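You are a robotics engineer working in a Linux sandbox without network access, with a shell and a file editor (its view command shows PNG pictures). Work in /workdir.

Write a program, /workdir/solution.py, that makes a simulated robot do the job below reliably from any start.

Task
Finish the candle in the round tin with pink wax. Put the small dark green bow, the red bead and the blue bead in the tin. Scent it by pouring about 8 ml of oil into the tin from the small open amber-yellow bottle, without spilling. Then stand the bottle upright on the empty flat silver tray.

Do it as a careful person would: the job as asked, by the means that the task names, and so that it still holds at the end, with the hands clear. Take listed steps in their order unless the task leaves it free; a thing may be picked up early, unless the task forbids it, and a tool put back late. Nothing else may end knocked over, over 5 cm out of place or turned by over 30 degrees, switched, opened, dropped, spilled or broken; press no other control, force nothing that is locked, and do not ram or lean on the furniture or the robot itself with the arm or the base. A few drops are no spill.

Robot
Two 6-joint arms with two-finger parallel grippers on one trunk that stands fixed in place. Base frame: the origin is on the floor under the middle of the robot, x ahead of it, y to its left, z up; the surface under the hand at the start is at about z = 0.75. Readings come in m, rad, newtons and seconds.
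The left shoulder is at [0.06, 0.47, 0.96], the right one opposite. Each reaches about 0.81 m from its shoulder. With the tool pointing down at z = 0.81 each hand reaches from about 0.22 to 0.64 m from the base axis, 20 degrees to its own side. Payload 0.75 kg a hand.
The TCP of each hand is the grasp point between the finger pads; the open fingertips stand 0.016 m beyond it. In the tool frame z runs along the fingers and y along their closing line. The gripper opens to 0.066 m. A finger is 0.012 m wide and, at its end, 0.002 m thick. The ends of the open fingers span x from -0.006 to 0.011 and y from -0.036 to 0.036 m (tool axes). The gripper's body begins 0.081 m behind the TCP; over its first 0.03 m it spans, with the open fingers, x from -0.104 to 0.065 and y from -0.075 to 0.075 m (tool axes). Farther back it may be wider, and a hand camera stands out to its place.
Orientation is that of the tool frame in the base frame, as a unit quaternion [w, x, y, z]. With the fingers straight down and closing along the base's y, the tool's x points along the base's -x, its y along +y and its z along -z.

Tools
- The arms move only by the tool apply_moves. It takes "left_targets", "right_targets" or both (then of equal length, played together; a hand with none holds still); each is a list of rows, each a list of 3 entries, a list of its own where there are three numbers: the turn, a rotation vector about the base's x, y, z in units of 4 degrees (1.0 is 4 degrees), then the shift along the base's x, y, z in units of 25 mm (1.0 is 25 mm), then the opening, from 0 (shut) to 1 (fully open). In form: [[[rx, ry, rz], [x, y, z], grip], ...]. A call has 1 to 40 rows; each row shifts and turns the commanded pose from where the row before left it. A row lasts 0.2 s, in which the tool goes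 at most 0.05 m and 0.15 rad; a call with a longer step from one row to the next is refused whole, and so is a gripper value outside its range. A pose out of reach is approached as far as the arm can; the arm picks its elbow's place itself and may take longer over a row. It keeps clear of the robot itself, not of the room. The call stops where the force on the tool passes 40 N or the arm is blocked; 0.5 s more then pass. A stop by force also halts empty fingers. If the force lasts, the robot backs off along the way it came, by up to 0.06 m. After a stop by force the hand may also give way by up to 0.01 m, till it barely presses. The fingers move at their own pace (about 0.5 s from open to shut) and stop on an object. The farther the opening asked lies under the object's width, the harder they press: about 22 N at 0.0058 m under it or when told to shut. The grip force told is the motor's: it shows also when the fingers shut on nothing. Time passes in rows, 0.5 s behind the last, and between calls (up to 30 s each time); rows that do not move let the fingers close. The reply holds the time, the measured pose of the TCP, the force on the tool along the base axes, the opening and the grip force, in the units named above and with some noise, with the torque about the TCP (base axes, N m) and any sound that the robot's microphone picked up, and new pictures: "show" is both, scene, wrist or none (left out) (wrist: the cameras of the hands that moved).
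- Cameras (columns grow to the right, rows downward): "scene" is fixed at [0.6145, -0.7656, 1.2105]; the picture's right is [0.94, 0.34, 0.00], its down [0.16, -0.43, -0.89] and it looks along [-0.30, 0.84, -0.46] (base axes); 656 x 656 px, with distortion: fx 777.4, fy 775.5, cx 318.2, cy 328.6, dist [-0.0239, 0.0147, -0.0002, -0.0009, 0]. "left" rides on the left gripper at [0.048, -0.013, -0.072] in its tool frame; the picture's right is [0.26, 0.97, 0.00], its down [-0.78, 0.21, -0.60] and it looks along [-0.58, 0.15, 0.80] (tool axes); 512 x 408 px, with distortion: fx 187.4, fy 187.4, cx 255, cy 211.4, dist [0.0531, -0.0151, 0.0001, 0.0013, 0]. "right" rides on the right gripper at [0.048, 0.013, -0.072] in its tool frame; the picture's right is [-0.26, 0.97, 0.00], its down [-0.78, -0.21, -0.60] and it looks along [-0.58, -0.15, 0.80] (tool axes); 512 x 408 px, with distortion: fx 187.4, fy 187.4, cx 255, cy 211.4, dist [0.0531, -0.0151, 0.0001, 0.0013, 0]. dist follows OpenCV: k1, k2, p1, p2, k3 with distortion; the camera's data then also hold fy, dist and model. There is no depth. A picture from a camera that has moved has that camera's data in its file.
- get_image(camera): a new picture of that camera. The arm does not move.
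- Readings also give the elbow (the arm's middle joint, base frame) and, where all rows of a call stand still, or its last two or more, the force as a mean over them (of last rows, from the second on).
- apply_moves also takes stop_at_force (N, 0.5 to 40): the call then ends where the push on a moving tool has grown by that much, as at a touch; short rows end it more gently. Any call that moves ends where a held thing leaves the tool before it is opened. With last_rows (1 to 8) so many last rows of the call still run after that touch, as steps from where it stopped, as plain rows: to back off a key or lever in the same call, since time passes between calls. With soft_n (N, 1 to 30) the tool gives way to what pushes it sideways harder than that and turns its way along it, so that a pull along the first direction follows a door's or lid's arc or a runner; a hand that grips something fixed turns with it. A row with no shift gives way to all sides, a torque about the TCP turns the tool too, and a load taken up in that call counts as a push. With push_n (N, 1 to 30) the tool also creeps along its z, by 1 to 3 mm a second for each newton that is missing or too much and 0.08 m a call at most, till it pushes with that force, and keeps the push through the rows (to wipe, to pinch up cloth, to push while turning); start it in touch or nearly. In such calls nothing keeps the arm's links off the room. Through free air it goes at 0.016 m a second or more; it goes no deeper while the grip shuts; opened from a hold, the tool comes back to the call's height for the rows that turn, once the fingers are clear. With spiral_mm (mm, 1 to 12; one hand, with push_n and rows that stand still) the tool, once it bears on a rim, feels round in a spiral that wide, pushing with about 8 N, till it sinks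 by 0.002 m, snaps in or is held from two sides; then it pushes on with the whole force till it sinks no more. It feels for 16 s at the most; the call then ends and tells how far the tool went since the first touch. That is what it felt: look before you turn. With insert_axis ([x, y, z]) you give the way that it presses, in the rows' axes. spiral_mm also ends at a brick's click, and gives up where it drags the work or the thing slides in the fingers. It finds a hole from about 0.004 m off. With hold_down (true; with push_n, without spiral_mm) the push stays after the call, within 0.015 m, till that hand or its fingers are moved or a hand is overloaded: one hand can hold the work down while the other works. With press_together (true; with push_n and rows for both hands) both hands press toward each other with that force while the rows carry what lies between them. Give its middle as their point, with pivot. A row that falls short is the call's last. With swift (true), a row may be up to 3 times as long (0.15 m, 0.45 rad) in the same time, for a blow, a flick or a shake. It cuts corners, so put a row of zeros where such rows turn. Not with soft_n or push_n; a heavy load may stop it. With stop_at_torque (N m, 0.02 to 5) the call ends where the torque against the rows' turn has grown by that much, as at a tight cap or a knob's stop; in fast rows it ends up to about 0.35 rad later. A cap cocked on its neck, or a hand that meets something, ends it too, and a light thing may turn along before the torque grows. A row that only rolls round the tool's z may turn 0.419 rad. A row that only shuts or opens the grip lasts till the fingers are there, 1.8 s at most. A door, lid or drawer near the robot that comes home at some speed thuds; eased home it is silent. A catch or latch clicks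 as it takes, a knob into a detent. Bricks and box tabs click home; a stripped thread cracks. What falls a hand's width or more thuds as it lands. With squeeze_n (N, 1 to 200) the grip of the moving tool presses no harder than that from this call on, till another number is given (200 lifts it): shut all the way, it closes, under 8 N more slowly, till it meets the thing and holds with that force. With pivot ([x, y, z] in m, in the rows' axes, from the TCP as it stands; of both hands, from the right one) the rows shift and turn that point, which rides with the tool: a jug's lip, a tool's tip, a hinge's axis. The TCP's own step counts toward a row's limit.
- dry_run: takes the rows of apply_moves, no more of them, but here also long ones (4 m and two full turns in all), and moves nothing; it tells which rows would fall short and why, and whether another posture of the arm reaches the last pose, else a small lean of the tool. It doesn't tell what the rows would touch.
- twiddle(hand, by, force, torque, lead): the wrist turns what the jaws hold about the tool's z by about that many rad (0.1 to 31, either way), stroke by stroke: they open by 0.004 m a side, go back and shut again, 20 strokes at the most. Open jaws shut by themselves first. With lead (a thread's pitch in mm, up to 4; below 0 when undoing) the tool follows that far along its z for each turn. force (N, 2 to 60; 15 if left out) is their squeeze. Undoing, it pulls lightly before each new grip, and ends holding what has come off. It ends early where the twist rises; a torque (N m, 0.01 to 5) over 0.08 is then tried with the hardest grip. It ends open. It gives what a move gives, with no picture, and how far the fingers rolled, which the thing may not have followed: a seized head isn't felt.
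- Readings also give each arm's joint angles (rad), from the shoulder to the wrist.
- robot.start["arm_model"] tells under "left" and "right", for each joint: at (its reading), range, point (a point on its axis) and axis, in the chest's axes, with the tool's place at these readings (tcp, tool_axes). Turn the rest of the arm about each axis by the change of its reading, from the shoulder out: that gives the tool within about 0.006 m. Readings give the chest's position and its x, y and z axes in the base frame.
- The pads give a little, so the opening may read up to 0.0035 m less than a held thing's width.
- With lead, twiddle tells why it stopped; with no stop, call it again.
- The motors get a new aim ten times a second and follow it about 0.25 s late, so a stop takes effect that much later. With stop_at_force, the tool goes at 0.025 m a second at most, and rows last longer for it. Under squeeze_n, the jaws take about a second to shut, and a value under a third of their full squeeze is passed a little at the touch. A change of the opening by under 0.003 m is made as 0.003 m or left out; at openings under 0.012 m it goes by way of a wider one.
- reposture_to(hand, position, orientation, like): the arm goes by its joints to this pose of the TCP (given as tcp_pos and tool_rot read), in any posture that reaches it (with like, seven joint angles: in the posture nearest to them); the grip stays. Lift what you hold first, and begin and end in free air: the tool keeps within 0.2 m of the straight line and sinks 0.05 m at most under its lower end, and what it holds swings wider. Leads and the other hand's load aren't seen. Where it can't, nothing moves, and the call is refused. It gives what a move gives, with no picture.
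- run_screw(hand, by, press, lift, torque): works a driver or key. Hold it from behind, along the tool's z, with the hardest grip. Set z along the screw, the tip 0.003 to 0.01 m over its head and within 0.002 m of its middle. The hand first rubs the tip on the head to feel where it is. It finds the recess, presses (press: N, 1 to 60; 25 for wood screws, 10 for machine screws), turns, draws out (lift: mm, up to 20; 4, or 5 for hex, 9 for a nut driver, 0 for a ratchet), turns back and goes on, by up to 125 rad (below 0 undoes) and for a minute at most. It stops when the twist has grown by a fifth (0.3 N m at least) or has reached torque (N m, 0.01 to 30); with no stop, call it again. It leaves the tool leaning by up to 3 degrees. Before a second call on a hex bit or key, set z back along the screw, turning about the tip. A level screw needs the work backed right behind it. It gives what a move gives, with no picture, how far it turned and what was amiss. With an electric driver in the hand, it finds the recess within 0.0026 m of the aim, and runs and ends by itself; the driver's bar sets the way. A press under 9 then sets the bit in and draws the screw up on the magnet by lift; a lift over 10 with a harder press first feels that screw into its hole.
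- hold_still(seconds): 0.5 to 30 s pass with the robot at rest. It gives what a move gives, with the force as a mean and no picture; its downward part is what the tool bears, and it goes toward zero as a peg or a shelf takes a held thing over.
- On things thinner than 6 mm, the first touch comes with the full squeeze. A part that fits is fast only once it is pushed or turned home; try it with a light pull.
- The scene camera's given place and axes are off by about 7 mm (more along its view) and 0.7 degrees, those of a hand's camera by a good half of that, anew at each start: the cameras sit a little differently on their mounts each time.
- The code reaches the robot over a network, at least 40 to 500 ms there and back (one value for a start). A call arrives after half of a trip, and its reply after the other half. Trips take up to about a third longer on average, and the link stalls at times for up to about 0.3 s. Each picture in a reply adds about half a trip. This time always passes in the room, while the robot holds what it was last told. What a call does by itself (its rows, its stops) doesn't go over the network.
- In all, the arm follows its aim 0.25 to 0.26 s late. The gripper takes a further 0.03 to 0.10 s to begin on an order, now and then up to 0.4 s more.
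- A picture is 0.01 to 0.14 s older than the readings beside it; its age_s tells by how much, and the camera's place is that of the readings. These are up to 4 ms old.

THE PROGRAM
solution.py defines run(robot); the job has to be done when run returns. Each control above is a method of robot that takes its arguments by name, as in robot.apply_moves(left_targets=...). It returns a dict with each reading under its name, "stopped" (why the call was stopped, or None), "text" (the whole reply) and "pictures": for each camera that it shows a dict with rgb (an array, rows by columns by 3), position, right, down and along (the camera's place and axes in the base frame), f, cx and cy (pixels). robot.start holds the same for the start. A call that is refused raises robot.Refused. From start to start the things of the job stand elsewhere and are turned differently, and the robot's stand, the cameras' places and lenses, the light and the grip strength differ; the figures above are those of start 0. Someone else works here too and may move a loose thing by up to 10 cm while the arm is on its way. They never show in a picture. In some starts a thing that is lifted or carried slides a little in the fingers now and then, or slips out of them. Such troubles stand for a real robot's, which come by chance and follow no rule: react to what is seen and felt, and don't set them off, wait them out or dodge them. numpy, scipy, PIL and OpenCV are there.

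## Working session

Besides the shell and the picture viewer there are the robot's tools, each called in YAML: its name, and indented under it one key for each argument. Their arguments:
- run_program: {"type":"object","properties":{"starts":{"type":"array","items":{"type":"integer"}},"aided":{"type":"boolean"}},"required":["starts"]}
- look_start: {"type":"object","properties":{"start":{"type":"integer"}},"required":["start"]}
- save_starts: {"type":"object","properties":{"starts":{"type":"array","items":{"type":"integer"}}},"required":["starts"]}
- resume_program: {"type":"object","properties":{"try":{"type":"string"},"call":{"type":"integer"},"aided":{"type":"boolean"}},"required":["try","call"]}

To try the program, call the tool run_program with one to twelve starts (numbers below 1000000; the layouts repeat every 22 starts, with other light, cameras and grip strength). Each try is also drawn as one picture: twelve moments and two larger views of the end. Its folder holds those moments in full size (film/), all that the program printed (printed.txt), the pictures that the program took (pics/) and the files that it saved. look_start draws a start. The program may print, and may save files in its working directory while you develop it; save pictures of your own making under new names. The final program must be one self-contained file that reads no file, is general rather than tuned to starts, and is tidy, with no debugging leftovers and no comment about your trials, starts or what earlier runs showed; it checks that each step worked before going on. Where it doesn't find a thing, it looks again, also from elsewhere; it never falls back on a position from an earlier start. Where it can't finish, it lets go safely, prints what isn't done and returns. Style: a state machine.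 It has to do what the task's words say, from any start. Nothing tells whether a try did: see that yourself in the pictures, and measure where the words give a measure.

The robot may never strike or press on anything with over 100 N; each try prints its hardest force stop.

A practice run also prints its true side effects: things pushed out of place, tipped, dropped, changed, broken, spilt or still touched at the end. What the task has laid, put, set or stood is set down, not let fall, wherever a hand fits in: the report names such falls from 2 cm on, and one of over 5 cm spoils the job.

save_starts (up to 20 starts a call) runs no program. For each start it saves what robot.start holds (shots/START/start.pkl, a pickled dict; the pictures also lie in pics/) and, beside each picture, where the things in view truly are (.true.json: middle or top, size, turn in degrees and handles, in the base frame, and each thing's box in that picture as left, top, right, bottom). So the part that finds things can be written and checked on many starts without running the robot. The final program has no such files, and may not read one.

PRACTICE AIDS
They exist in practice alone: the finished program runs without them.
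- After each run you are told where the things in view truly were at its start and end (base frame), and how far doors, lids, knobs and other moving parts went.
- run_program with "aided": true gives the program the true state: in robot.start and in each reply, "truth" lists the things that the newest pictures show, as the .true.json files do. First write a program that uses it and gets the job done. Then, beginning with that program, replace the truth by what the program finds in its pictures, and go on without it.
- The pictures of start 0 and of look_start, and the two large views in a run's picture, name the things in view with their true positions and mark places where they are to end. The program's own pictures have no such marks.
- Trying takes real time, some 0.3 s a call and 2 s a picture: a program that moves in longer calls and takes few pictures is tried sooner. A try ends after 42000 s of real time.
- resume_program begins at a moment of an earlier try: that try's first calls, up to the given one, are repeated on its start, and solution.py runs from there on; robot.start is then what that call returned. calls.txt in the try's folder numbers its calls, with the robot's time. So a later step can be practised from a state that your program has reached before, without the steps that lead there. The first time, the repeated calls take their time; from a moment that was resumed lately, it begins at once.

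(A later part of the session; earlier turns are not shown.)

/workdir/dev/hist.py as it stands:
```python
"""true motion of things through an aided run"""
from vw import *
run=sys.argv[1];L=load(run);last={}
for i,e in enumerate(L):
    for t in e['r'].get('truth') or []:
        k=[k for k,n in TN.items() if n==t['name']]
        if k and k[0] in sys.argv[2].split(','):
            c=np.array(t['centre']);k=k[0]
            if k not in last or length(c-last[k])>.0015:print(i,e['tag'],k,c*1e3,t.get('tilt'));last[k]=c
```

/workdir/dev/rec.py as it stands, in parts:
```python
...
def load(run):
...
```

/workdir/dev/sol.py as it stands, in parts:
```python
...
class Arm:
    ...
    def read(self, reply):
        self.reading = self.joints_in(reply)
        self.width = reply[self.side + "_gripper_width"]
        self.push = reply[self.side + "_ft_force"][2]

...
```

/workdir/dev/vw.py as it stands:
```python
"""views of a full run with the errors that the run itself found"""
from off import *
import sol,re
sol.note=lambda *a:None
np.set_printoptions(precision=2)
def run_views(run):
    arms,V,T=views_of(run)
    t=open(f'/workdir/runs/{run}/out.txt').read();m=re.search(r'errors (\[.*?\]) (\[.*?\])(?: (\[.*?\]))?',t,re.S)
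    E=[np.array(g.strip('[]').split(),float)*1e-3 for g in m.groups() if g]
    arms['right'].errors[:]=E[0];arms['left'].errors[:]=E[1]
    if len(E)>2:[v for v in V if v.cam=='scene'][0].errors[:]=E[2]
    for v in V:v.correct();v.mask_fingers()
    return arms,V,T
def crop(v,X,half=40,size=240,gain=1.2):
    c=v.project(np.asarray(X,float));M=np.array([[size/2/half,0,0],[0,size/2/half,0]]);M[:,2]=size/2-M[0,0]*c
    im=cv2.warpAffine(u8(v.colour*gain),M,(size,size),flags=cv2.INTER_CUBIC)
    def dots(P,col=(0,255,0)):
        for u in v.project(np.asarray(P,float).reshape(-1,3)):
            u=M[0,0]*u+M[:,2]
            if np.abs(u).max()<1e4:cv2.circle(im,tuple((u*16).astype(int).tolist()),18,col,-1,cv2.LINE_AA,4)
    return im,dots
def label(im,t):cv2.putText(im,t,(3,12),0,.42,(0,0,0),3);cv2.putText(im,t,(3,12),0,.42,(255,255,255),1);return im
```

```bash
cd /workdir; ls runs | tr '\n' ' ' | cut -c1-3000; echo; cat > dev/doses.py <<'P'
import re,glob,sys
import numpy as np
rows=[]
for f in sorted(glob.glob('/workdir/runs/0[1-9]*_start*/out.txt')):
    n=int(f.split('/')[-2][:3])
    if n<int(sys.argv[1]):continue
    L=open(f).read().splitlines()
    seq=[];cur=None
    for l in L:
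        m=re.match(r'\s+POUR \[(.*?)\] from (\S+) keep (\S+)',l)
        if m:
            cur=dict(t=list(map(float,m[1].split())),fr=float(m[2]),keep=float(m[3]),true=None,left=None);seq.append(cur)
        m=re.match(r'\s+TRUE tilt (\S+)',l)
        if m and cur:cur['true']=float(m[1])
        m=re.match(r'\s+OIL (\S+) (\S+)',l)
        if m and cur:cur['left']=float(m[1]);cur['m']=float(m[2])
    if not seq:continue
    s=' | '.join('t%.1f(%s) e%.1f k%.1f l%s m%s'%(c['t'][1],c['true'] and int(c['true']),c['t'][2],c['keep'],c['left'],c.get('m')) for c in seq[:4])
    print(f.split('/')[-2],'full %.1f'%seq[0]['fr'],'dose %.1f'%(seq[0]['fr']-(seq[-1]['left'] or 0)),s)
    rows+=[(i,c['keep']-c['left']) for i,c in enumerate(seq) if c['left'] is not None]
r=np.array(rows)
for i in range(4):
    x=r[r[:,0]==i,1]
    if len(x):print(i,len(x),'over mean %.2f sd %.2f min %.2f max %.2f'%(x.mean(),x.std(),x.min(),x.max()))
P
python3 dev/doses.py 22
```

```text
003_start0 004_start0 004_start22 005_start0 006_start22 007_start0 008_start12 008_start13 008_start15 008_start16 008_start20 008_start26 008_start28 008_start3 008_start31 008_start33 008_start39 008_start8 009_start44 009_start45 010_start44 010_start45 011_start44 012_start44 012_start45 013_start46 013_start47 013_start48 013_start49 013_start50 013_start51 014_start46 015_start52 015_start53 015_start54 015_start55 015_start56 015_start57 015_start58 015_start59 016_start53 017_start54 017_start55 017_start60 017_start61 017_start62 017_start63 017_start64 017_start65 018_start44 018_start45 018_start46 018_start48 018_start49 018_start50 018_start56 018_start58 018_start59 018_start62 018_start63 018_start64 019_start48 019_start49 019_start52 019_start54 019_start57 019_start60 019_start61 019_start65 020_start66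 020_start67 020_start68 020_start69 020_start70 020_start71 020_start72 020_start73 020_start74 020_start75 020_start76 020_start77 021_start78 021_start79 021_start80 021_start81 021_start82 021_start83 021_start84 021_start85 021_start86 021_start87 021_start88 021_start89 022_start78 022_start83 023_start78 024_start78 025_start82 025_start89 026_start78 027_start78 028_start78 028_start83 028_start87 028_start90 028_start91 028_start92 028_start93 028_start94 028_start95 028_start96 028_start97 028_start98 029_start100 029_start101 029_start102 029_start103 029_start104 029_start105 029_start106 029_start107 029_start108 029_start109 029_start110 029_start99 030_start110 031_start110 032_start101 032_start103 032_start110 032_start111 032_start112 032_start113 032_start114 032_start97 033_start114 034_start114 035_start114 036_start114 037_start114 038_start101 038_start103 038_start110 038_start113 038_start114 038_start97 

028_start78 full 11.1 dose 7.6 t88.0(87) e0.0 k7.1 l9.22 m0.9 | t93.5(92) e1.1 k3.1 l3.53 m0.8
028_start83 full 11.3 dose 7.6 t87.9(87) e0.0 k7.3 l7.54 m0.85 | t92.3(92) e-0.2 k3.3 l3.72 m0.58
028_start87 full 11.6 dose 8.2 t87.5(87) e0.0 k7.6 l9.57 m0.96 | t92.9(92) e1.1 k3.6 l4.26 m0.9 | t93.3(93) e1.2 k3.6 l3.4 m0.88
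028_start90 full 11.3 dose 7.6 t88.1(88) e0.0 k7.3 l7.11 m0.86 | t89.5(89) e-2.7 k3.3 l5.76 m0.66 | t89.5(87) e-2.4 k3.3 l5.9 m0.48 | t91.1(92) e-1.3 k3.3 l3.63 m0.77
028_start91 full 11.3 dose 7.5 t88.6(85) e0.0 k7.3 l8.94 m0.78 | t90.6(91) e-1.6 k3.4 l4.77 m0.49 | t91.8(90) e-0.4 k3.4 l4.66 m0.7 | t93.0(91) e0.7 k3.4 l4.15 m0.73
028_start92 full 10.9 dose 7.5 t88.4(87) e0.0 k6.9 l7.57 m0.91 | t93.8(91) e1.1 k2.9 l4.04 m0.85 | t94.8(93) e2.0 k2.9 l3.4 m0.81
028_start93 full 11.5 dose 7.8 t87.6(88) e0.0 k7.5 l7.06 m0.87 | t92.5(91) e0.5 k3.5 l4.28 m0.86 | t92.8(92) e1.0 k3.5 l3.67 m0.78
028_start94 full 11.3 dose 8.2 t87.7(87) e0.0 k7.3 l7.53 m0.83 | t92.0(91) e0.1 k3.3 l4.38 m0.89 | t92.7(92) e0.6 k3.3 l3.12 m0.84
028_start95 full 11.4 dose 7.9 t88.3(89) e0.0 k7.5 l5.24 m0.79 | t87.7(86) e-4.7 k3.5 l5.4 m0.91 | t89.1(88) e-3.5 k3.5 l5.49 m0.94 | t90.1(90) e-2.4 k3.5 l4.31 m0.89
028_start96 full 11.6 dose 7.5 t87.3(87) e0.0 k7.5 l7.78 m0.85 | t89.8(90) e-2.3 k3.5 l6.28 m0.78 | t90.9(88) e-1.1 k3.5 l5.94 m0.83 | t91.9(91) e0.0 k3.5 l4.91 m0.77
028_start97 full 11.5 dose 7.6 t87.8(88) e0.0 k7.5 l6.7 m0.91 | t91.5(92) e-0.6 k3.5 l3.91 m0.88
028_start98 full 11.5 dose 8.2 t87.7(87) e0.0 k7.5 l7.95 m0.83 | t92.2(92) e0.0 k3.5 l4.16 m0.75 | t92.8(93) e0.3 k3.5 l4.14 m0.81 | t93.6(93) e1.5 k3.5 l3.24 m0.76
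032_start101 full 10.9 dose 7.7 t88.3(88) e0.0 k6.9 l6.96 m0.72 | t92.5(93) e-0.6 k2.9 l3.17 m0.66
032_start103 full 11.7 dose 7.4 t87.5(87) e0.0 k7.7 l7.34 m0.94 | t92.0(91) e0.2 k3.7 l4.45 m0.94 | t92.6(92) e0.8 k3.7 l4.28 m0.94
032_start110 full 11.6 dose 7.7 t87.7(86) e0.0 k7.6 l8.55 m0.95 | t92.8(90) e1.1 k3.6 l5.01 m0.77 | t92.8(91) e1.1 k3.6 l3.84 m0.7
032_start111 full 11.3 dose 7.7 t87.9(88) e0.0 k7.3 l6.34 m0.81 | t92.7(92) e0.3 k3.3 l3.65 m0.65
032_start112 full 11.4 dose 7.8 t88.1(86) e0.0 k7.4 l8.26 m0.88 | t91.8(92) e-0.6 k3.4 l4.04 m0.73 | t92.8(92) e0.5 k3.4 l3.63 m0.74
032_start113 full 10.9 dose 8.0 t88.5(88) e0.0 k7.0 l7.08 m0.88 | t92.3(92) e-0.1 k3.0 l4.02 m0.82 | t93.0(93) e0.5 k3.0 l2.9 m0.8
032_start114 full 10.9 dose 7.7 t88.2(87) e0.0 k6.9 l7.58 m0.92 | t93.4(92) e0.6 k2.9 l4.2 m0.85 | t94.6(93) e1.7 k2.9 l3.7 m0.79 | t92.2(93) e-0.6 k2.9 l3.31 m0.62
032_start97 full 11.6 dose 7.8 t87.9(87) e0.0 k7.6 l7.37 m0.91 | t90.9(91) e-1.1 k3.6 l3.79 m0.85
038_start101 full 11.0 dose 8.1 t88.5(88) e0.0 k7.0 l7.23 m0.83 | t93.3(92) e0.7 k3.0 l3.92 m0.76 | t94.2(93) e1.5 k3.0 l3.68 m0.76 | t94.3(94) e1.8 k3.0 l2.87 m0.67
038_start103 full 11.4 dose 8.3 t87.8(87) e0.0 k7.4 l9.51 m0.91 | t93.3(93) e1.1 k3.4 l3.04 m0.87
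038_start110 full 11.5 dose 7.7 t87.6(85) e0.0 k7.5 l10.3 m0.84 | t89.9(88) e-1.9 k3.5 l6.56 m0.67 | t90.5(89) e-0.8 k3.5 l5.3 m0.66 | t91.6(90) e0.1 k3.5 l3.84 m0.62
038_start113 full 11.3 dose 7.4 t88.3(88) e0.0 k7.3 l7.05 m0.82 | t90.9(92) e-1.2 k3.4 l3.95 m0.76
038_start114 full 12.2 dose 9.6 t87.3(87) e0.0 k8.2 l9.49 m0.87 | t92.4(94) e1.0 k4.2 l2.61 m0.55
038_start97 full 11.6 dose 7.5 t87.9(88) e0.0 k7.6 l7.31 m0.9 | t91.2(91) e-0.4 k3.6 l4.17 m0.86
0 26 over mean -0.42 sd 1.08 min -2.81 max 2.21
1 26 over mean -0.90 sd 0.93 min -3.07 max 1.56
2 16 over mean -0.85 sd 0.89 min -2.62 max 0.23
3 8 over mean -0.47 sd 0.49 min -1.36 max 0.22
```

```bash
cd /workdir; sed -n 1,200p runs/038_start113/out.txt | grep -v "travel" | sed -n 12,110p | cut -c1-170; cd dev; python3 hist.py 038_start113 "tin,green,blue" | head -60
```

```text
== choose None right call 40 cpu 10
  see bottle scene [569.5  29.7] moved [-0.81  3.43] 0.86
  see tin scene [451.8  -53.42] moved [-2.13  2.2 ] 0.89
  see tray scene [406. 232.] moved [-4.  0.] 0.66
  see green bow scene [ 569.7  -156.67] moved [0.76 0.41] 1.94
  see red bead scene [282.12 -89.91] moved [-3.5   0.44] 2.01
  see blue bead scene [ 608.01 -232.16] moved [0.66 0.3 ] 1.71
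  worth right [0.86 0.33]
  worth left [-inf 0.22]
== approach green bow right call 41 cpu 10
  see green bow right [ 570.87 -157.94] moved [ 1.93 -0.86] 1.96
== nip green bow right call 43 cpu 10
  reach [ 0.04 -0.01 -0.77]
  see green bow right [ 571.51 -158.09] moved [ 0.64 -0.15] 1.91
  reach [-0.95  0.   -0.31]
  see green bow right [ 571.74 -158.18] moved [ 0.23 -0.09] 1.79
  reach [-1.18  0.09 -0.31]
  touched 3.041012652389874 [2.5  2.95 4.31]
  down [0.27 0.75 3.33] -4.3
  closed 0.0118
== deliver green bow right call 55 cpu 10
  see bottle scene [569.51  29.71] moved [-0.8   3.44] 0.87
  NOT SEEN tin scene [365.84 -23.  ] moved [-88.09  32.62] 0.28
  see tray scene [406. 232.] moved [-4.  0.] 0.66
  NOT SEEN red bead scene False moved False 0.0
  see blue bead scene [ 607.89 -231.97] moved [0.54 0.5 ] 1.75
== drop green bow right call 56 cpu 11
  see tin right [451.86 -53.61] moved [-2.07  2.01] 0.71
  reach [1.2  4.95 7.96]
TROUBLE the right hand does not get to its place
== recover green bow right call 62 cpu 11
== deliver green bow right call 63 cpu 11
  see bottle scene [569.43  29.72] moved [-0.87  3.45] 0.86
  see tin scene [453.94 -55.85] moved [ 2.08 -2.24] 0.9
  see tray scene [406. 236.] moved [-4.  4.] 0.61
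  see red bead scene [282.21 -89.87] moved [-3.41  0.48] 2.0
  see blue bead scene [ 607.98 -232.04] moved [0.63 0.42] 1.75
== drop green bow right call 64 cpu 11
  see tin right [452.02 -55.95] moved [ 0.16 -2.33] 0.64
  reach [-0.31 -0.35 -1.38]
  reach [ 0.56 -0.92 -1.27]
  wax green bow 1741 55
== choose green bow right call 75 cpu 11
  see bottle scene [569.63  29.6 ] moved [-0.68  3.34] 0.86
  see tin scene [456.35 -56.63] moved [ 4.33 -0.69] 0.3
  see tray scene [406. 236.] moved [-4.  4.] 0.6
  see red bead scene [282.12 -89.91] moved [-3.5   0.44] 2.01
  see blue bead scene [ 608.14 -232.17] moved [0.78 0.29] 1.76
  worth right [1.11 0.16]
  worth left [ 0.91 -0.03]
== approach red bead right call 76 cpu 12
  see red bead right [284.27 -90.76] moved [-1.35 -0.41] 2.08
== nip red bead right call 78 cpu 12
  reach [ 1.52  0.16 -0.13]
  see red bead right [283.8  -90.51] moved [-0.47  0.24] 2.12
  reach [ 0.17 -0.24 -0.87]
  see red bead right [283.94 -90.75] moved [ 0.14 -0.24] 2.15
  reach [ 0.04 -0.   -0.87]
  touched 2.2984311142428826 [-1.33 -2.02  2.39]
  down [-1.25 -0.46  2.74] 0.5
  closed 0.0125
== deliver red bead right call 93 cpu 12
  see bottle scene [569.58  29.57] moved [-0.72  3.3 ] 0.86
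  see tin scene [451.56 -53.52] moved [-0.46  2.42] 0.89
  see tray scene [406. 232.] moved [-4.  0.] 0.66
  see blue bead scene [ 608.1  -232.05] moved [0.75 0.41] 1.75
== drop red bead right call 94 cpu 12
  see tin right [451.93 -56.28] moved [-0.08 -0.33] 0.61
  reach [ 1.34 -0.64  1.11]
  reach [-0.31 -0.45  0.13]
  wax red bead 1741 118
  wax green bow 1741 66
== choose red bead right call 105 cpu 13
  see bottle scene [569.34  29.75] moved [-0.97  3.49] 0.86
  see tin scene [453.62 -54.8 ] moved [1.69 1.48] 0.8
  NOT SEEN tray scene [406. 240.] moved [-4.  8.] 0.42
  see blue bead scene [ 608.14 -232.17] moved [0.78 0.29] 1.76
  worth right [0.82 0.05]
  worth left [-inf -0.1]
== approach blue bead right call 106 cpu 13
  see blue bead right [ 607.61 -231.63] moved [0.26 0.83] 1.91
== nip blue bead right call 108 cpu 13
  reach [ 1.02 -0.7   1.29]
  see blue bead right [ 608.44 -231.15] moved [0.83 0.48] 1.91
  reach [-0.72  0.64  0.2 ]
  see blue bead right [ 608.59 -230.93] moved [0.15 0.22] 1.97
  reach [-0.87  0.42  0.2 ]
  touched 2.2492076125434357 [ 0.24 -1.12  3.81]
  down [ 0.24 -1.12  3.81] -1.7
  closed 0.0125
== deliver blue bead right call 121 cpu 13
  see bottle scene [569.61  29.66] moved [-0.69  3.39] 0.86
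  see tin scene [451.64 -53.61] moved [-0.3   2.67] 0.89
  see tray scene [406. 232.] moved [-4.  0.] 0.66
== drop blue bead right call 122 cpu 14
  see tin right [451.39 -55.  ] moved [-0.54  1.28] 0.64
  reach [-0.48 -0.56 -1.7 ]
  reach [-2.07 -1.38 -6.01]
  wax blue bead 1741 82
0  tin [452. -55. 763.] 0
163 pour:bottle tin [448. -58. 763.] 0
```

```bash
cd /workdir; grep -n -B12 -A3 "TROUBLE" runs/038_start101/out.txt | cut -c1-170;  grep -n -B12 -A3 "TROUBLE" runs/038_start114/out.txt | cut -c1-170
```

```text
37-  see green bow scene [ 472.52 -365.46] moved [-0.02 -0.06] 1.99
38-  see red bead scene [ 492.81 -233.41] moved [-0.75 -0.35] 1.97
39-  see blue bead scene [ 451.05 -241.97] moved [ 0.25 -0.27] 1.78
40-  worth right [0.95 0.33]
41-  worth left [-inf -inf]
42-== approach green bow right call 41 cpu 10
43-  travel 29 [-6.08 -3.92 -8.49] [ 0.24  0.47  1.75  0.01  0.93 -0.03] top 1.008
44-  see green bow right [ 472.55 -365.  ] moved [0.02 0.39] 1.93
45-== nip green bow right call 43 cpu 10
46-  reach [0.72 0.18 0.86]
47-  NOT SEEN green bow right False moved False 0.0
48-  see green bow scene [ 535.2  -390.91] moved [ 62.65 -25.9 ] 2.03
49:TROUBLE the green bow has moved
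50-== recover green bow right call 49 cpu 11
51-== survey green bow right call 52 cpu 11
52-  travel 27 [0.59 1.22 6.02] [ 0.1  -0.37  2.12  0.    1.37  0.1 ] top 1.0
37-  see green bow scene [443.07 -80.75] moved [-0.04  0.45] 2.16
38-  see red bead scene [ 300.9  -154.26] moved [-0.56  0.27] 2.19
39-  see blue bead scene [ 452.42 -300.02] moved [ 0.42 -0.66] 1.9
40-  worth right [0.94 0.27]
41-  worth left [-0.16 -0.24]
42-== approach green bow right call 41 cpu 10
43-  travel 46 [ -8.55  -2.7  -11.83] [ 0.83  0.73  1.28 -0.11  1.    0.62] top 1.005
44-  see green bow right [442.96 -80.59] moved [-0.15  0.61] 1.87
45-== nip green bow right call 43 cpu 10
46-  reach [0.53 0.27 0.62]
47-  NOT SEEN green bow right False moved False 0.0
48-  see green bow scene [474.06 -17.94] moved [31.09 62.65] 2.01
49:TROUBLE the green bow has moved
50-== recover green bow right call 50 cpu 11
51-== survey green bow right call 53 cpu 11
52-  travel 45 [ 2.91  0.01 11.33] [ 0.08 -0.37  2.1   0.    1.39  0.07] top 1.0
--
175-  wax blue bead 1741 70
176-  wax green bow 1741 47
177-  wax red bead 1741 123
178-== choose blue bead right call 171 cpu 21
179-  see bottle scene [597.31   0.17] moved [ 34.03 -37.35] 0.43
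180-  see tin scene [541.95 -46.79] moved [ 0.5  -1.71] 0.63
181-  NOT SEEN tray scene [670.  48.] moved [ 380. -172.] 0.22
182-  worth right [-0.11  0.92  0.85]
183-  worth left [-inf 0.32 0.94]
184-== approach bottle right call 172 cpu 21
185-  travel 18 [ 0.07 -0.18  7.05] [ 0.57  0.82  1.34  1.41  0.4  -1.7 ] top 0.836
186-  see bottle right [565.02  45.88] moved [-32.28  45.71] 0.81
187:TROUBLE the bottle is out of reach
188-== recover bottle right call 174 cpu 21
189-== survey bottle right call 177 cpu 21
190-  travel 47 [1.65 5.06 9.36] [ 0.08 -0.38  2.11  0.03  1.37  0.06] top 1.0
```

```bash
cd /workdir; python3 - <<'P'
import re,glob
import numpy as np
for f in sorted(glob.glob('runs/0[1-9]*_start*/out.txt')):
    if int(f.split('/')[1][:3])<15:continue
    L=open(f).read().splitlines()
    for i,l in enumerate(L):
        m=re.match(r'\s+see (bottle|tin|tray) (\w+) \[(.*?)\] moved \[(.*?)\] (\S+)',l)
        if m:
            d=np.array(list(map(float,m[4].split())))
            if np.hypot(*d)>(20 if m[1]=='tray' else 12):
                nxt=[x for x in L[i+1:] if re.match(r'\s+see %s '%m[1],x)][:1]
                print(f.split('/')[1],l.strip(),'=>',nxt and nxt[0].strip())
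P
```

```text
015_start52 see bottle scene [565.95 -73.84] moved [16.85 16.99] 0.42 => see bottle right [555.09 -92.25] moved [-10.85 -18.41] 0.69
015_start52 see bottle right [555.09 -92.25] moved [-10.85 -18.41] 0.69 => see bottle right [556.51 -91.59] moved [1.42 0.66] 0.72
017_start60 see bottle left [374.59 -16.55] moved [  3.52 -16.04] 0.71 => see bottle left [375.33 -31.48] moved [  0.74 -14.92] 0.59
017_start60 see bottle left [375.33 -31.48] moved [  0.74 -14.92] 0.59 => see bottle left [375.02 -28.52] moved [-0.32  2.95] 0.53
017_start61 see bottle right [604.06 -53.49] moved [32.19  3.43] 0.48 => see bottle right [597.92 -53.4 ] moved [-6.14  0.09] 0.48
017_start61 see bottle right [594.29 -51.68] moved [22.59  5.28] 0.51 => see bottle right [601.26 -54.68] moved [ 6.97 -3.  ] 0.47
017_start61 see bottle right [595.98 -52.8 ] moved [24.27  4.1 ] 0.55 => see bottle right [600.37 -53.19] moved [ 4.39 -0.39] 0.47
017_start61 see bottle right [594.58 -53.04] moved [22.88  3.61] 0.52 => see bottle right [573.05 -56.64] moved [-21.52  -3.6 ] 0.6
017_start61 see bottle right [573.05 -56.64] moved [-21.52  -3.6 ] 0.6 => see bottle right [608.78 -52.62] moved [35.72  4.01] 0.44
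017_start61 see bottle right [608.78 -52.62] moved [35.72  4.01] 0.44 => see bottle right [595.73 -53.96] moved [-13.04  -1.34] 0.45
017_start61 see bottle right [595.73 -53.96] moved [-13.04  -1.34] 0.45 => see bottle right [601.29 -53.37] moved [5.56 0.6 ] 0.46
018_start48 see bottle right [573.69  42.75] moved [12.17  5.61] 0.69 => see bottle left [561.2   36.51] moved False 0.71
018_start56 see bottle right [580.34   1.27] moved [7.2  9.67] 0.76 => see bottle right [577.71  -2.15] moved [-2.63 -3.41] 0.79
019_start54 see bottle scene [548.78 127.68] moved [99.87 27.02] 0.45 => see bottle scene [448.49 102.62] moved [-100.29  -25.06] 0.89
019_start54 see bottle scene [448.49 102.62] moved [-100.29  -25.06] 0.89 => see bottle scene [448.47 102.57] moved [-0.03 -0.05] 0.89
020_start67 see bottle scene [464.09 -30.06] moved [-15.36 -28.26] 0.53 => see bottle left [479.66  -1.73] moved False 0.73
020_start74 see bottle scene [ 613.58 -202.76] moved [  60.58 -106.08] 0.43 => see bottle scene [551.68 -94.79] moved [-61.9  107.97] 0.88
020_start74 see bottle scene [551.68 -94.79] moved [-61.9  107.97] 0.88 => see bottle scene [551.62 -92.69] moved [-0.06  2.11] 0.45
020_start74 see bottle scene [ 613.09 -228.15] moved [  61.41 -133.36] 0.54 => see bottle scene [ 613.78 -203.37] moved [ 0.68 24.78] 0.43
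020_start74 see bottle scene [ 613.78 -203.37] moved [ 0.68 24.78] 0.43 => see bottle scene [552.48 -96.02] moved [-61.3  107.35] 0.57
020_start74 see bottle scene [552.48 -96.02] moved [-61.3  107.35] 0.57 => see bottle right [557.26 -98.35] moved [ 4.78 -2.34] 0.86
020_start76 see tray left [418. 276.] moved [  4. -20.] 0.53 => []
028_start87 see bottle scene [598.05  86.43] moved [ 44.79 103.06] 0.53 => see bottle left [553.55 -16.76] moved False 0.85
028_start98 see bottle scene [554.29  75.01] moved [106.67 -22.83] 0.43 => see bottle scene [554.32  75.18] moved [0.04 0.17] 0.39
028_start98 see bottle scene [447.14  98.67] moved [-107.15   23.66] 0.88 => see bottle scene [447.55  99.72] moved [0.41 1.05] 0.82
028_start98 see bottle scene [442.23 124.5 ] moved [-4.91 25.83] 0.49 => see bottle scene [448.   99.2] moved [  5.77 -25.3 ] 0.89
028_start98 see bottle scene [448.   99.2] moved [  5.77 -25.3 ] 0.89 => see bottle left [453.69 101.19] moved [5.69 1.99] 0.84
032_start103 see bottle scene [473.32 117.87] moved [-94.63  24.74] 0.48 => see bottle left [568.07  93.08] moved False 0.92
032_start103 see tin right [448.8  -88.71] moved [-41.83  12.52] 0.5 => see tin right [ 404.57 -106.92] moved [-44.22 -18.2 ] 0.55
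032_start103 see tin right [ 404.57 -106.92] moved [-44.22 -18.2 ] 0.55 => see tin right [ 376.58 -113.4 ] moved [-27.99  -6.48] 0.47
032_start103 see tin right [ 376.58 -113.4 ] moved [-27.99  -6.48] 0.47 => see tin right [ 354.49 -115.19] moved [-22.1   -1.79] 0.44
032_start103 see tin right [ 354.49 -115.19] moved [-22.1   -1.79] 0.44 => see tin right [ 334.06 -116.12] moved [-20.42  -0.93] 0.45
032_start103 see tin right [ 334.06 -116.12] moved [-20.42  -0.93] 0.45 => see tin scene [334.24 -87.86] moved [ 0.17 28.26] 0.5
032_start103 see tin scene [334.24 -87.86] moved [ 0.17 28.26] 0.5 => see tin right [ 314.55 -101.81] moved [-19.68 -13.95] 0.43
032_start103 see tin right [ 314.55 -101.81] moved [-19.68 -13.95] 0.43 => see tin right [ 296.69 -111.58] moved [-17.86  -9.77] 0.42
032_start103 see tin right [ 296.69 -111.58] moved [-17.86  -9.77] 0.42 => see tin scene [281.42 -88.69] moved [-15.27  22.88] 0.44
032_start103 see tin scene [281.42 -88.69] moved [-15.27  22.88] 0.44 => see tin scene [280.5  -57.82] moved [-0.93 30.87] 0.42
032_start103 see tin scene [280.5  -57.82] moved [-0.93 30.87] 0.42 => see tin left [ 313.78 -305.75] moved False 0.68
032_start103 see bottle scene [473.91  63.67] moved [-93.95 -29.15] 0.58 => see bottle scene [568.5   94.96] moved [94.59 31.28] 0.93
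032_start103 see bottle scene [568.5   94.96] moved [94.59 31.28] 0.93 => see bottle left [574.87  94.78] moved [ 6.37 -0.18] 0.86
038_start103 see bottle scene [473.68  52.76] moved [-94.3  -40.16] 0.61 => see bottle scene [568.66  89.58] moved [94.98 36.83] 0.82
038_start103 see bottle scene [568.66  89.58] moved [94.98 36.83] 0.82 => see bottle left [574.12  93.99] moved [5.46 4.41] 0.88
038_start110 see bottle scene [411.72  13.39] moved [ 4.83 43.33] 0.46 => see bottle right [410.89 -32.11] moved [ -0.83 -45.49] 0.91
038_start110 see bottle right [410.89 -32.11] moved [ -0.83 -45.49] 0.91 => see bottle right [410.89 -31.11] moved [-0.  1.] 0.9
038_start114 see bottle scene [597.31   0.17] moved [ 34.03 -37.35] 0.43 => see bottle right [565.02  45.88] moved [-32.28  45.71] 0.81
038_start114 see bottle right [565.02  45.88] moved [-32.28  45.71] 0.81 => see bottle left [563.08  37.59] moved False 0.78
```

```bash
cd /workdir; sed -n '/== approach bottle/,$p' runs/038_start113/out.txt | cut -c1-170 | head -60; sed -n '/== drop green/,/TROUBLE/p' runs/038_start113/out.txt | head -8 | cut -c1-170;  sed -n '/== drop blue/,/== choose/p' runs/038_start113/out.txt | cut -c1-170; cat dev/rec.py
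```

```text
== approach bottle right call 136 cpu 14
  travel 17 [-0.47 -8.32 -2.75] [ 0.61  0.8   1.4   1.42  0.4  -1.74] top 0.84
  see bottle right [576.03  34.79] moved [5.72 8.52] 0.76
== grasp bottle right call 138 cpu 14
  reach [-0.08  0.18  1.18]
  fit [-3.98 -6.14  4.98] 0.68
  reach [-1.73  1.18 -0.25]
  fit [-0.56 -1.91  1.66] 0.61
  reach [ 1.01 -0.7   0.1 ]
  closed 0.0326
  hold [ 4.5  -0.32  0.38] [1.8 0.4] 0.6 0.0326
== deliver bottle right call 151 cpu 15
  see tin scene [456.49 -55.97] moved [ 5.1  -0.97] 0.46
  see tray scene [406. 236.] moved [-4.  4.] 0.55
== pour bottle right call 152 cpu 16
  hold [ 4.98 -0.27  0.08] [2.69 0.22] 0.6 0.0326
  OIL 11.35 0.84 expected
  travel 20 [ 4.55  4.23 10.66] [ 0.54  0.85  1.28  1.11  1.25 -2.09] top 0.837
  hold [ 4.46 -0.25 -1.32] [ 0.18 -0.13] 0.65 0.0326
  see tin right [452.61 -46.02] moved [1.22 8.98] 0.64
  see tin right [452.88 -45.61] moved [0.27 0.4 ] 0.6
  reach [ 0.35  0.27 -0.6 ]
  half [-1.99 -0.7  -7.51] miss [-2.98 -0.84]
  POUR [88.07 88.3   0.  ] from 11.35 keep 7.35 lip [-4.43 -2.38 57.9 ]
  TRUE tilt 88 lip onward -4.0 aside 10.5 over rim 29.5
  back [-4.16 -2.63 -7.65]
== pour bottle right call 166 cpu 18
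  hold [ 4.24 -1.38 -0.68] [-1.12  0.3 ] 0.62 0.0326
  OIL 7.05 0.82 expected
  see tin right [447.11 -48.61] moved [-5.49 -2.59] 0.54
  see tin right [447.08 -47.76] moved [-0.04  0.85] 0.55
  reach [-0.88  1.04  1.04]
  half [-0.73 -0.79  1.5 ] miss [-1.82 -0.55]
  POUR [91.07 90.92 -1.25] from 7.05 keep 3.35 lip [-2.38 -0.55 68.58]
  TRUE tilt 92 lip onward -7.3 aside 8.5 over rim 42.0
  back [ 1.54 -0.47 11.76]
== pour bottle right call 178 cpu 19
  hold [ 5.45 -0.34 -0.77] [1.   0.15] 0.61 0.0326
  OIL 3.95 0.76 expected
== stand bottle right call 181 cpu 20
  travel 24 [ 1.27 -3.12  5.02] [ 0.97  0.99  0.98  1.08  0.56 -1.37] top 0.848
  hold [ 5.38 -0.43 -0.92] [0.36 0.24] 0.75 0.0326
  NOT SEEN tray right [414. 244.] moved [ 4. 12.] 0.46
  reach [ 1.15  0.61 -0.64]
  down [2.33 2.48 6.97]
== inspect bottle right call 189 cpu 21
  travel 61 [ 2.01  9.57 10.76] [ 0.07 -0.41  2.13  0.06  1.38  0.01] top 1.0
  see tray right [406. 232.] moved [-4.  0.] 0.61
  final [380.28 175.33 754.  ] 0.6814854145050049
== choose bottle right call 194 cpu 21
== park bottle right call 194 cpu 21
== drop green bow right call 56 cpu 11
  travel 20 [-0.59  0.75  1.26] [ 0.84  0.81  1.13 -0.14  1.09  0.9 ] top 0.815
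  see tin right [451.86 -53.61] moved [-2.07  2.01] 0.71
  reach [1.2  4.95 7.96]
TROUBLE the right hand does not get to its place
== drop green bow right call 64 cpu 11
  travel 43 [-1.68 -1.32  1.65] [ 0.7   0.84  1.1   0.37  1.18 -1.53] top 0.82
  see tin right [452.02 -55.95] moved [ 0.16 -2.33] 0.64
== drop blue bead right call 122 cpu 14
  travel 29 [ 0.19 -1.4   4.04] [ 0.62  0.9   1.02  0.54  1.22 -1.66] top 0.815
  see tin right [451.39 -55.  ] moved [-0.54  1.28] 0.64
  reach [-0.48 -0.56 -1.7 ]
  reach [-2.07 -1.38 -6.01]
  wax blue bead 1741 82
  wax green bow 1741 40
  wax red bead 1741 127
== choose blue bead right call 135 cpu 14
"""dev only: records calls and replies"""
import pickle,cv2,numpy as np,time
class Rec:
    def __init__(s,robot):
        s._r=robot;s.start=robot.start;s.Refused=robot.Refused;s.log=[];s._f=open('log.pkl','wb');s._add('start',{},robot.start);s.tag='';s.last=robot.start
    def _add(s,name,kw,r):
        d=dict(r);d['pictures']={k:{**p,'rgb':cv2.imencode('.png',p['rgb'],[cv2.IMWRITE_PNG_COMPRESSION,1])[1]} for k,p in r.get('pictures',{}).items()}
        pickle.dump(dict(name=name,kw=kw,r=d,tag=getattr(s,'tag','') if name!='start' else ''),s._f);s._f.flush();s.n=s.__dict__.get('n',-1)+1
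    def __getattr__(s,name):
        f=getattr(s._r,name)
        def g(*a,**kw):
            r=f(*a,**kw);s._add(name,kw,r);s.last=r;return r
        return g
def load(run):
    o=[];f=open(f'/workdir/runs/{run}/log.pkl','rb')
    while True:
        try:e=pickle.load(f)
        except Exception:break
        for p in e['r']['pictures'].values():p['rgb']=cv2.imdecode(p['rgb'],1)
        o.append(e)
    return o
```

```bash
cd /workdir/dev; python3 - <<'P'
from rec import load
import numpy as np
L=load('038_start113')
last=None
for i,e in enumerate(L):
    for t in e['r'].get('truth') or []:
        if t['name']=='candle tin':
            c=np.round(np.array(t['centre'])*1e3,1)
            if last is None or (c!=last).any():print(i,e['tag'],c)
            last=c
for i in list(range(57,63))+list(range(122,134))+list(range(157,166)):
    r=L[i]['r'];print(i,L[i]['name'],len(L[i]['kw'].get('right_targets',[])),np.round(np.array(r.get('right_tcp_pos',[0]))*1e3,1),r.get('right_ft_force'),r.get('right_joint angles'),[l for l in r['text'].splitlines() if 'short' in l or 'reach' in l or 'clear' in l or 'sound' in l][:2])
P
```

```text
0  [452. -55. 763.]
130 drop:blue bead [453. -55. 763.]
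131 drop:blue bead [453. -56. 763.]
132 drop:blue bead [453. -55. 763.]
163 pour:bottle [448. -58. 763.]
164 pour:bottle [448. -59. 763.]
167 pour:bottle [448. -58. 763.]
182 stand:bottle [448. -59. 763.]
57 apply_moves 8 [453.4 -64.7 811.4] [-10.9, -10.8, -1.9] [0.826, 0.824, 0.0, 1.126, -0.082, 1.066, 0.935] []
58 get_image 0 [0.] None None []
59 apply_moves 1 [452.8 -64.  812. ] [-10.0, -12.2, -0.1] [0.826, 0.824, 0.0, 1.124, -0.079, 1.068, 0.929] []
60 apply_moves 1 [453.8 -62.  813. ] [2.1, 1.7, 0.4] [0.827, 0.824, 0.0, 1.121, -0.079, 1.063, 0.929] []
61 apply_moves 1 [452.6 -60.7 812.7] [16.6, 17.9, -5.4] [0.831, 0.817, 0.0, 1.136, -0.082, 1.042, 0.927] []
62 apply_moves 1 [453.9 -58.9 818.7] [-15.3, -16.9, 2.0] [0.833, 0.817, 0.0, 1.117, -0.08, 1.063, 0.942] []
122 get_image 0 [0.] None None []
123 apply_moves 16 [467.  -60.1 821.5] [-4.0, -2.7, 4.4] [0.604, 0.913, 0.0, 1.018, 0.604, 1.201, -1.632] []
124 get_image 0 [0.] None None []
125 apply_moves 1 [468.7 -59.5 818.1] [-19.3, -13.3, 4.3] [0.604, 0.923, 0.0, 1.012, 0.606, 1.196, -1.632] []
126 apply_moves 1 [466.  -58.3 815.1] [18.5, 11.4, -4.9] [0.609, 0.923, 0.0, 1.018, 0.604, 1.19, -1.63] []
127 apply_moves 2 [464.6 -59.  794. ] [-3.0, -1.6, 4.3] [0.606, 0.953, 0.0, 1.044, 0.635, 1.147, -1.669] []
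128 apply_moves 1 [469.6 -58.  799.7] [-20.7, -12.2, 4.1] [0.6, 0.96, 0.0, 1.009, 0.632, 1.169, -1.658] []
129 apply_moves 1 [469.2 -59.6 795.5] [19.0, 11.9, -4.3] [0.6, 0.962, 0.0, 1.021, 0.628, 1.159, -1.655] []
130 apply_moves 1 [467.  -58.8 793.5] [12.7, 9.0, -7.1] [0.604, 0.96, 0.0, 1.028, 0.628, 1.152, -1.646] []
131 apply_moves 1 [464.8 -59.3 791.3] [22.9, 15.3, -8.2] [0.604, 0.96, 0.0, 1.038, 0.634, 1.148, -1.669] []
132 apply_moves 4 [464.2 -59.5 792.6] [2.1, 0.6, -7.3] [0.604, 0.953, 0.0, 1.047, 0.635, 1.145, -1.676] []
133 apply_moves 5 [466.7 -58.4 841.6] [-0.4, 0.2, -7.2] [0.604, 0.881, 0.0, 1.014, 0.611, 1.227, -1.614] []
157 get_image 0 [0.] None None []
158 get_image 0 [0.] None None []
159 get_image 0 [0.] None None []
160 apply_moves 2 [435.1 -42.2 846.2] [-15.6, -10.4, 4.4] [0.55, 0.876, 0.0, 1.236, 1.122, 1.216, -1.979] []
161 apply_moves 1 [434.2 -43.3 841.5] [3.6, 1.1, 4.3] [0.552, 0.883, 0.0, 1.234, 1.112, 1.213, -1.986] []
162 apply_moves 14 [432.5 -43.7 835.2] [4.6, 1.7, 0.5] [0.552, 0.885, 0.0, 1.26, 1.129, 1.194, -0.394] []
163 apply_moves 11 [431.2 -44.9 831.1] [10.7, 5.0, -1.8] [0.552, 0.885, 0.0, 1.272, 1.131, 1.185, 0.019] []
164 apply_moves 10 [430.8 -45.  830.6] [9.3, 3.6, -1.2] [0.552, 0.883, 0.0, 1.274, 1.131, 1.185, 0.019] []
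165 get_image 0 [0.] None None []
```

```bash
cd /workdir; cat src/c_view.py src/d_blobs.py src/e_calib.py
```

```text
# ---------------------------------------------------------------------------------------------
# Pictures

WOOD = np.array([0.72, 0.60, 0.37])     # the bench top in balanced colour

# One finger in the tool frame, y counted from its pad: the outline that the hand's camera sees,
# and the corners of a wedge that holds it.
FINGER_OUTLINE = np.array([[13.8, 17, -14.7], [9, 0, 15.3], [-1, 0, 15.3], [-12.8, 3.4, -14.7]]) * 1e-3
FINGER_WEDGE = np.array([[9, 0, 15.5], [-1, 0, 15.5], [14, 17, -15], [-14, 2, -15], [18, 0, -40], [18, 28, -40],
                         [-25, 2, -40], [-30, 2, -60]]) * 1e-3


def white_balance(rgb):
    """The gains that give the bench top its proper colour."""
    r, g, b = pixels = rgb.reshape(-1, 3)[::7].T + 1.0
    wooden = (r > 1.05 * g) & (r < 1.6 * g) & (g > 1.25 * b) & (r > 60)
    return WOOD / np.median(pixels[:, wooden], axis=1) if wooden.mean() > 0.02 else np.full(3, 1 / 255)


def sample(image, pixels):
    """Picture values at pixel positions of any shape."""
    flat = pixels.reshape(-1, 2).astype(np.float32)
    padded = np.vstack([flat, np.zeros((-len(flat) % 1024, 2), np.float32)]).reshape(-1, 1024, 2)
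    values = cv2.remap(image, padded, None, cv2.INTER_LINEAR, borderMode=cv2.BORDER_REPLICATE)
    return values.reshape((-1,) + image.shape[2:])[:len(flat)].reshape(pixels.shape[:-1] + image.shape[2:])


def search(score, start, spread, rounds=8, count=600):
    """The values near `start` with the best score (cross-entropy method), and that score."""
    random = np.random.default_rng(0)
    middle, spread = np.array(start, float), np.array(spread, float)
    for step in range(rounds):
        trials = middle + spread * random.standard_normal((count, len(middle)))
        scores = score(trials, 1 - step / (rounds - 1))
        best = trials[np.argsort(-scores)[:count // 25]]
        middle, spread = best.mean(0), 0.8 * best.std(0) + 0.25 * spread
    return middle, scores.max()


class View:
    """A picture in balanced colour, with the camera's pose as corrected by `errors`."""

    def __init__(self, picture, gains, errors, arm=None):
        self.colour = cv2.GaussianBlur(picture["rgb"] * gains.astype(np.float32), (0, 0), 0.7)
        self.yellow = ratio(self.colour[..., 1], self.colour[..., 2])
        dark = -np.log(self.colour[..., 2] + 0.05)
        self.amber = (self.yellow + 0.5 * dark * (self.yellow / 0.2).clip(0, 1)) / 1.75     # yellow and dark at once
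        self.focal = np.array([picture["f"], picture.get("fy", picture["f"])])
        self.reach = 0.0026 * self.focal[0]     # where a pixel gets too wide for a bead
        self.centre = np.array([picture["cx"], picture["cy"]])
        self.lens = np.array(picture.get("dist", np.zeros(5)), float)
        self.told_place = np.array(picture["position"], float)
        self.told_axes = turn(turn_of(np.array([picture["right"], picture["down"], picture["along"]]).T))
        self.arm, self.errors = arm, errors
        if arm:
            self.reading, self.width = arm.reading, arm.width
            tcp, axes = arm.forward(arm.reading)
            self.told_place = (self.told_place - tcp + errors[6:9]) @ axes
            self.told_axes = axes.T @ self.told_axes
        self.correct()
        self.mask_fingers()

    def correct(self):
        self.tool = self.arm.forward(self.reading + self.errors[:6]) if self.arm else (np.zeros(3), np.eye(3))
        self.place = self.from_tool(self.told_place + self.errors[-3:])
        self.axes = self.tool[1] @ self.told_axes @ turn(self.errors[-6:-3])

    def project(self, points):
        local = (points - self.place) @ self.axes
        flat = local[..., :2] / np.maximum(local[..., 2:], 1e-3)
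        square = np.minimum((flat ** 2).sum(-1, keepdims=True), 3.5)
        k1, k2, p1, p2, _ = self.lens
        bent = flat * (1 + k1 * square + k2 * square ** 2 + 2 * (flat @ [[p2], [p1]])) + square * [p2, p1]
        return bent * self.focal + self.centre

    def rays(self, pixels):
        matrix = np.array([[self.focal[0], 0, self.centre[0]], [0, self.focal[1], self.centre[1]], [0, 0, 1]])
        flat = cv2.undistortPoints(np.array(pixels, float).reshape(-1, 1, 2), matrix, self.lens)[:, 0]
        return unit(np.c_[flat, np.ones(len(flat))] @ self.axes.T).reshape(np.shape(pixels)[:-1] + (3,))

    def at_height(self, pixels, z):
        """Where the pixels' rays come down to the height z."""
        rays = self.rays(pixels)
        return self.place + rays * ((z - self.place[2]) / np.minimum(rays[..., 2], -1e-3))[..., None]

    def from_tool(self, points):
        return self.tool[0] + points @ self.tool[1].T

    def shows(self, points):
        """Which points are in the picture, near enough to tell, and not behind the fingers."""
        return (sample(self.free, self.project(points)) > 0) & (length(points - self.place) < self.reach)

    def across(self, image, line, gap):
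        """How much greater `image` is on the right of each piece of a line than on its left; 0 if hidden."""
        pixels = self.project(line)
        middles, steps = (pixels[..., 1:, :] + pixels[..., :-1, :]) / 2, np.diff(pixels, axis=-2)
        right = gap * unit(steps[..., ::-1] * [-1, 1])
        return ((sample(image, middles + right) - sample(image, middles - right)).T * sample(self.free, middles).T).T

    def mask_fingers(self):
        self.free = np.pad(np.ones(np.subtract(self.colour.shape[:2], 4), np.uint8), 2)
        for side in (1, -1) if self.arm else ():
            wedge = self.from_tool((FINGER_WEDGE + [0, self.width / 2, 0]) * [1, side, 1])
            self.hide(np.vstack([self.project(wedge), self.centre + [[900 * side, 200], [900 * side, 1000]]]))

    def hide(self, pixels):
        """Disregard all that lies between these pixels."""
        hull = cv2.convexHull(np.clip(pixels, -2000, 2000).astype(np.int32))
        cv2.fillConvexPoly(self.free, hull, 0)
        cv2.polylines(self.free, [hull], True, 0, 4)


def mount_shift(views):
    """How far a hand's camera sits off its nominal place, from the outline of the open fingers."""
    view = views[0]
    view.free[:] = 1
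    light = np.log(0.1 + np.percentile([v.colour[..., 0] for v in views], 75, axis=0)).astype(np.float32)
    edge = np.vstack([np.linspace(a, b, n, endpoint=False) for a, b, n in zip(FINGER_OUTLINE, FINGER_OUTLINE[1:], (10, 4, 10))])
    edge = edge + [0, view.width / 2, 0]
    edges = view.from_tool(np.array([edge, edge[::-1] * [1, -1, 1]]))

    def score(shifts, coarse):
        moved = edges - (shifts @ view.tool[1].T)[:, None, None]
        return np.tanh(view.across(light, moved, 1 + 2 * coarse) / 0.8).mean((1, 2))

    return view.errors[-3:] + search(score, np.zeros(3), np.full(3, 0.005), 10, 1500)[0]


# ---------------------------------------------------------------------------------------------
# Small things, found by their colour

BOW, RED_BEAD, BLUE_BEAD, TIN, CAP, PALE_BEAD = "green bow", "red bead", "blue bead", "tin", "cap", "pale bead"


@dataclass
class Kind:
    colour: object      # how well balanced r, g, b match it; 1 is the edge of the thing
    sure: float         # the match in a good view of it
    eye: float          # height of what that colour shows
    span: tuple         # least and greatest width of that
    radius: float
    height: float


def ratio(a, b):
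    return np.log((a + 0.03) / (b + 0.03))


KINDS = {
    BOW: Kind(lambda r, g, b: np.minimum(np.minimum(ratio(0.6, r) / 0.45, (ratio(g, b) + 0.1) / 0.15), 2.25 + ratio(g, r) / 0.1),
              2.0, 0.003, (0.007, 0.021), 0.011, 0.005),
    RED_BEAD: Kind(lambda r, g, b: np.minimum(ratio(r, g) / 0.5, ratio(r, b) / 0.4), 1.9, 0.0065, (0.008, 0.018), 0.0065, 0.013),
    BLUE_BEAD: Kind(lambda r, g, b: np.minimum(ratio(b, r) / 0.3, ratio(b, g) / 0.19), 1.6, 0.0065, (0.006, 0.018), 0.0065, 0.013),
    TIN: Kind(lambda r, g, b: np.minimum(np.minimum(ratio(r, g) / 0.22, ratio(b, g) / 0.05), r / 0.5),
              1.5, 0.018, (0.022, 0.06), 0.029, 0.026),
    CAP: Kind(lambda r, g, b: np.minimum(b / 0.6, 0.2 / (np.abs(ratio(r, b)) + 1e-3)), 1.3, 0.015, (0.018, 0.043), 0.018, 0.015),
    PALE_BEAD: Kind(lambda r, g, b: np.minimum(0.3 / (np.abs(ratio(r, b)) + 1e-3), b / 0.4),
                    1.25, 0.0065, (0.007, 0.017), 0.0065, 0.013),
}


@dataclass
class Sighting:
    view: View
    pixel: np.ndarray
    place: np.ndarray
    heading: float      # of its long side
    on_wood: float      # the share of its surroundings that is bare bench
    strength: float     # how well its colour matches


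def woodiness(colour):
    r, g, b = np.moveaxis(colour, -1, 0)
    return (np.abs(ratio(r, g) - 0.19) < 0.13) & (np.abs(ratio(g, b) - 0.47) < 0.25) & (r > 0.3)


def sightings(view, name, edge=1.0):
    """The patches in a picture that have the colour and the size of a thing lying on the bench."""
    kind = KINDS[name]
    match = kind.colour(*np.moveaxis(view.colour, -1, 0))
    mask = (match > edge).astype(np.uint8)
    found = []
    for contour in cv2.findContours(mask, cv2.RETR_LIST, cv2.CHAIN_APPROX_NONE)[0]:
        if len(contour) < 6 or cv2.contourArea(contour, True) > 0 or not view.free[contour[:, 0, 1], contour[:, 0, 0]].all():
            continue
        patch = cv2.fillPoly(np.zeros_like(mask), [contour if name == BOW else cv2.convexHull(contour)], 1)
        pixels = np.argwhere(patch)[:, ::-1]
        rays, points = view.rays(pixels), view.at_height(pixels, TABLE + kind.eye)
        distance = length(points - view.place)
        areas = (rays @ view.axes[:, 2]) ** 3 * distance ** 2 / view.focal.prod()
        if distance.max() > view.reach:
            continue
        if "bead" in name:
            place = view.at_height(view.project(view.place + (areas / distance ** 2) @ rays * 1e3), TABLE + kind.eye)
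        else:
            areas = areas / -rays[:, 2]
            place = areas @ points / areas.sum()
        spread, directions = np.linalg.eigh(np.cov(points[:, :2].T))
        if not kind.span[0] < 2 * math.sqrt(areas.sum() / math.pi) < kind.span[1] or spread[1] > (1.2 * kind.radius) ** 2:
            continue
        ring = place + (kind.radius + 0.012) * level(np.arange(16) * math.pi / 8)
        found.append(Sighting(view, view.project(place), place, math.atan2(*directions[::-1, 1]),
                              woodiness(sample(view.colour, view.project(ring))).mean(),
                              np.percentile(match[patch > 0], 75)))
    return found


def agreed(seen, within):
    """Groups of sightings, one a view, that agree on a place; the best supported comes first."""
    groups, seen = [], list(seen)
    while seen:
        places = np.array([s.place for s in seen])
        near = length(places[:, None] - places) < within
        middle = np.median(places[near[near.sum(1).argmax()]], axis=0)
        gaps = length(places - middle)
        order = [i for i in np.argsort(-gaps) if gaps[i] <= max(within, gaps.min())]
        groups.append(list({id(seen[i].view): seen[i] for i in order}.values()))
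        seen = [s for i, s in enumerate(seen) if i not in order]
    return groups


def find_small(name, views, near, within):
    """The nearest camera's sighting of a small thing, or None. In a single view, `near` is where it is expected."""
    alone = len(views) == 1

    def weight(group):
        return sum(min(1, (s.strength - 1.15) / (KINDS[name].sure - 1.15)) ** 2 * (0.3 + 0.7 * s.on_wood)
                   + 0.35 * (alone and length((s.place - near)[:2]) < 0.012) for s in group)

    for edge in (1.0, 1.3) if alone and views[0].arm else (1.0,):     # the hand's shadow can merge with a dark thing
        seen = [s for view in views for s in sightings(view, name, edge) if length((s.place - near)[:2]) < within]
        group = max(agreed([s for s in seen if s.strength > edge + 0.15], 0.008), key=weight, default=[])
        if weight(group) > (0.4 if alone else 0.75):
            return min(group, key=lambda s: length(s.place - s.view.place))
    return None


# ---------------------------------------------------------------------------------------------
# Calibration of arms and cameras against each other

BENCH_MIDDLE, BENCH_REACH = np.array([0.42, -0.03, TABLE]), 0.45


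def adjust(views, tracks):
    """Fit the errors of arms and cameras so that all sightings in a track meet in one place."""
    owners = list({id(view.errors): view for view in views}.values())
    expected = np.concatenate([np.r_[np.zeros(12), v.arm.mount] if v.arm else np.zeros(6) for v in owners])
    spread = np.concatenate([np.repeat([0.02, 0.05, 0.005, 0.006, 0.0008] if v.arm else [0.007, 0.006], 3) for v in owners])
    places = np.array([np.median([s.place for s in track], axis=0) for track in tracks])
    marks = [(view, [(i, s.pixel) for i, track in enumerate(tracks) for s in track if s.view is view]) for view in views]

    def misfit(values):
        *errors, flat = np.split(values, np.cumsum([len(v.errors) for v in owners]))
        places[:, :2] = flat.reshape(-1, 2)
        for owner, error in zip(owners, errors):
            owner.errors[:] = error
        gaps = []
        for view, mark in marks:
            view.correct()
            gaps += [(view.project(places[i]) - pixel) / (0.5 if view.arm else 1.0) for i, pixel in mark]
        gaps = np.array(gaps) / (1 + length(np.array(gaps))[:, None] ** 2 / 2) ** 0.3
        return np.r_[gaps.ravel(), (np.concatenate(errors) - expected) / spread]

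    start = np.concatenate([v.errors for v in owners] + [places[:, :2].ravel()])
    misfit(least_squares(misfit, start, x_scale=0.01, max_nfev=25, ftol=1e-4).x)


def calibrate(arms, views):
    """Find the errors of arms and cameras from many views of the bench."""
    for arm in arms:
        arm.mount = arm.errors[12:] = mount_shift([view for view in views if view.arm is arm])
    for view in views:
        view.correct()
        view.mask_fingers()
    for names, within in (((RED_BEAD, BLUE_BEAD, TIN, CAP), 0.05), (KINDS, 0.008)):
        groups = [agreed([s for view in views for s in sightings(view, name)
                          if length(s.place - BENCH_MIDDLE) < BENCH_REACH and s.on_wood > 0.6], within) for name in names]
        tracks = [group[0] for group in groups if group and len(group[0]) > 2]
        if len(tracks) < 2:
            raise Trouble("too little is seen to calibrate the cameras")
        adjust(views, tracks)
```

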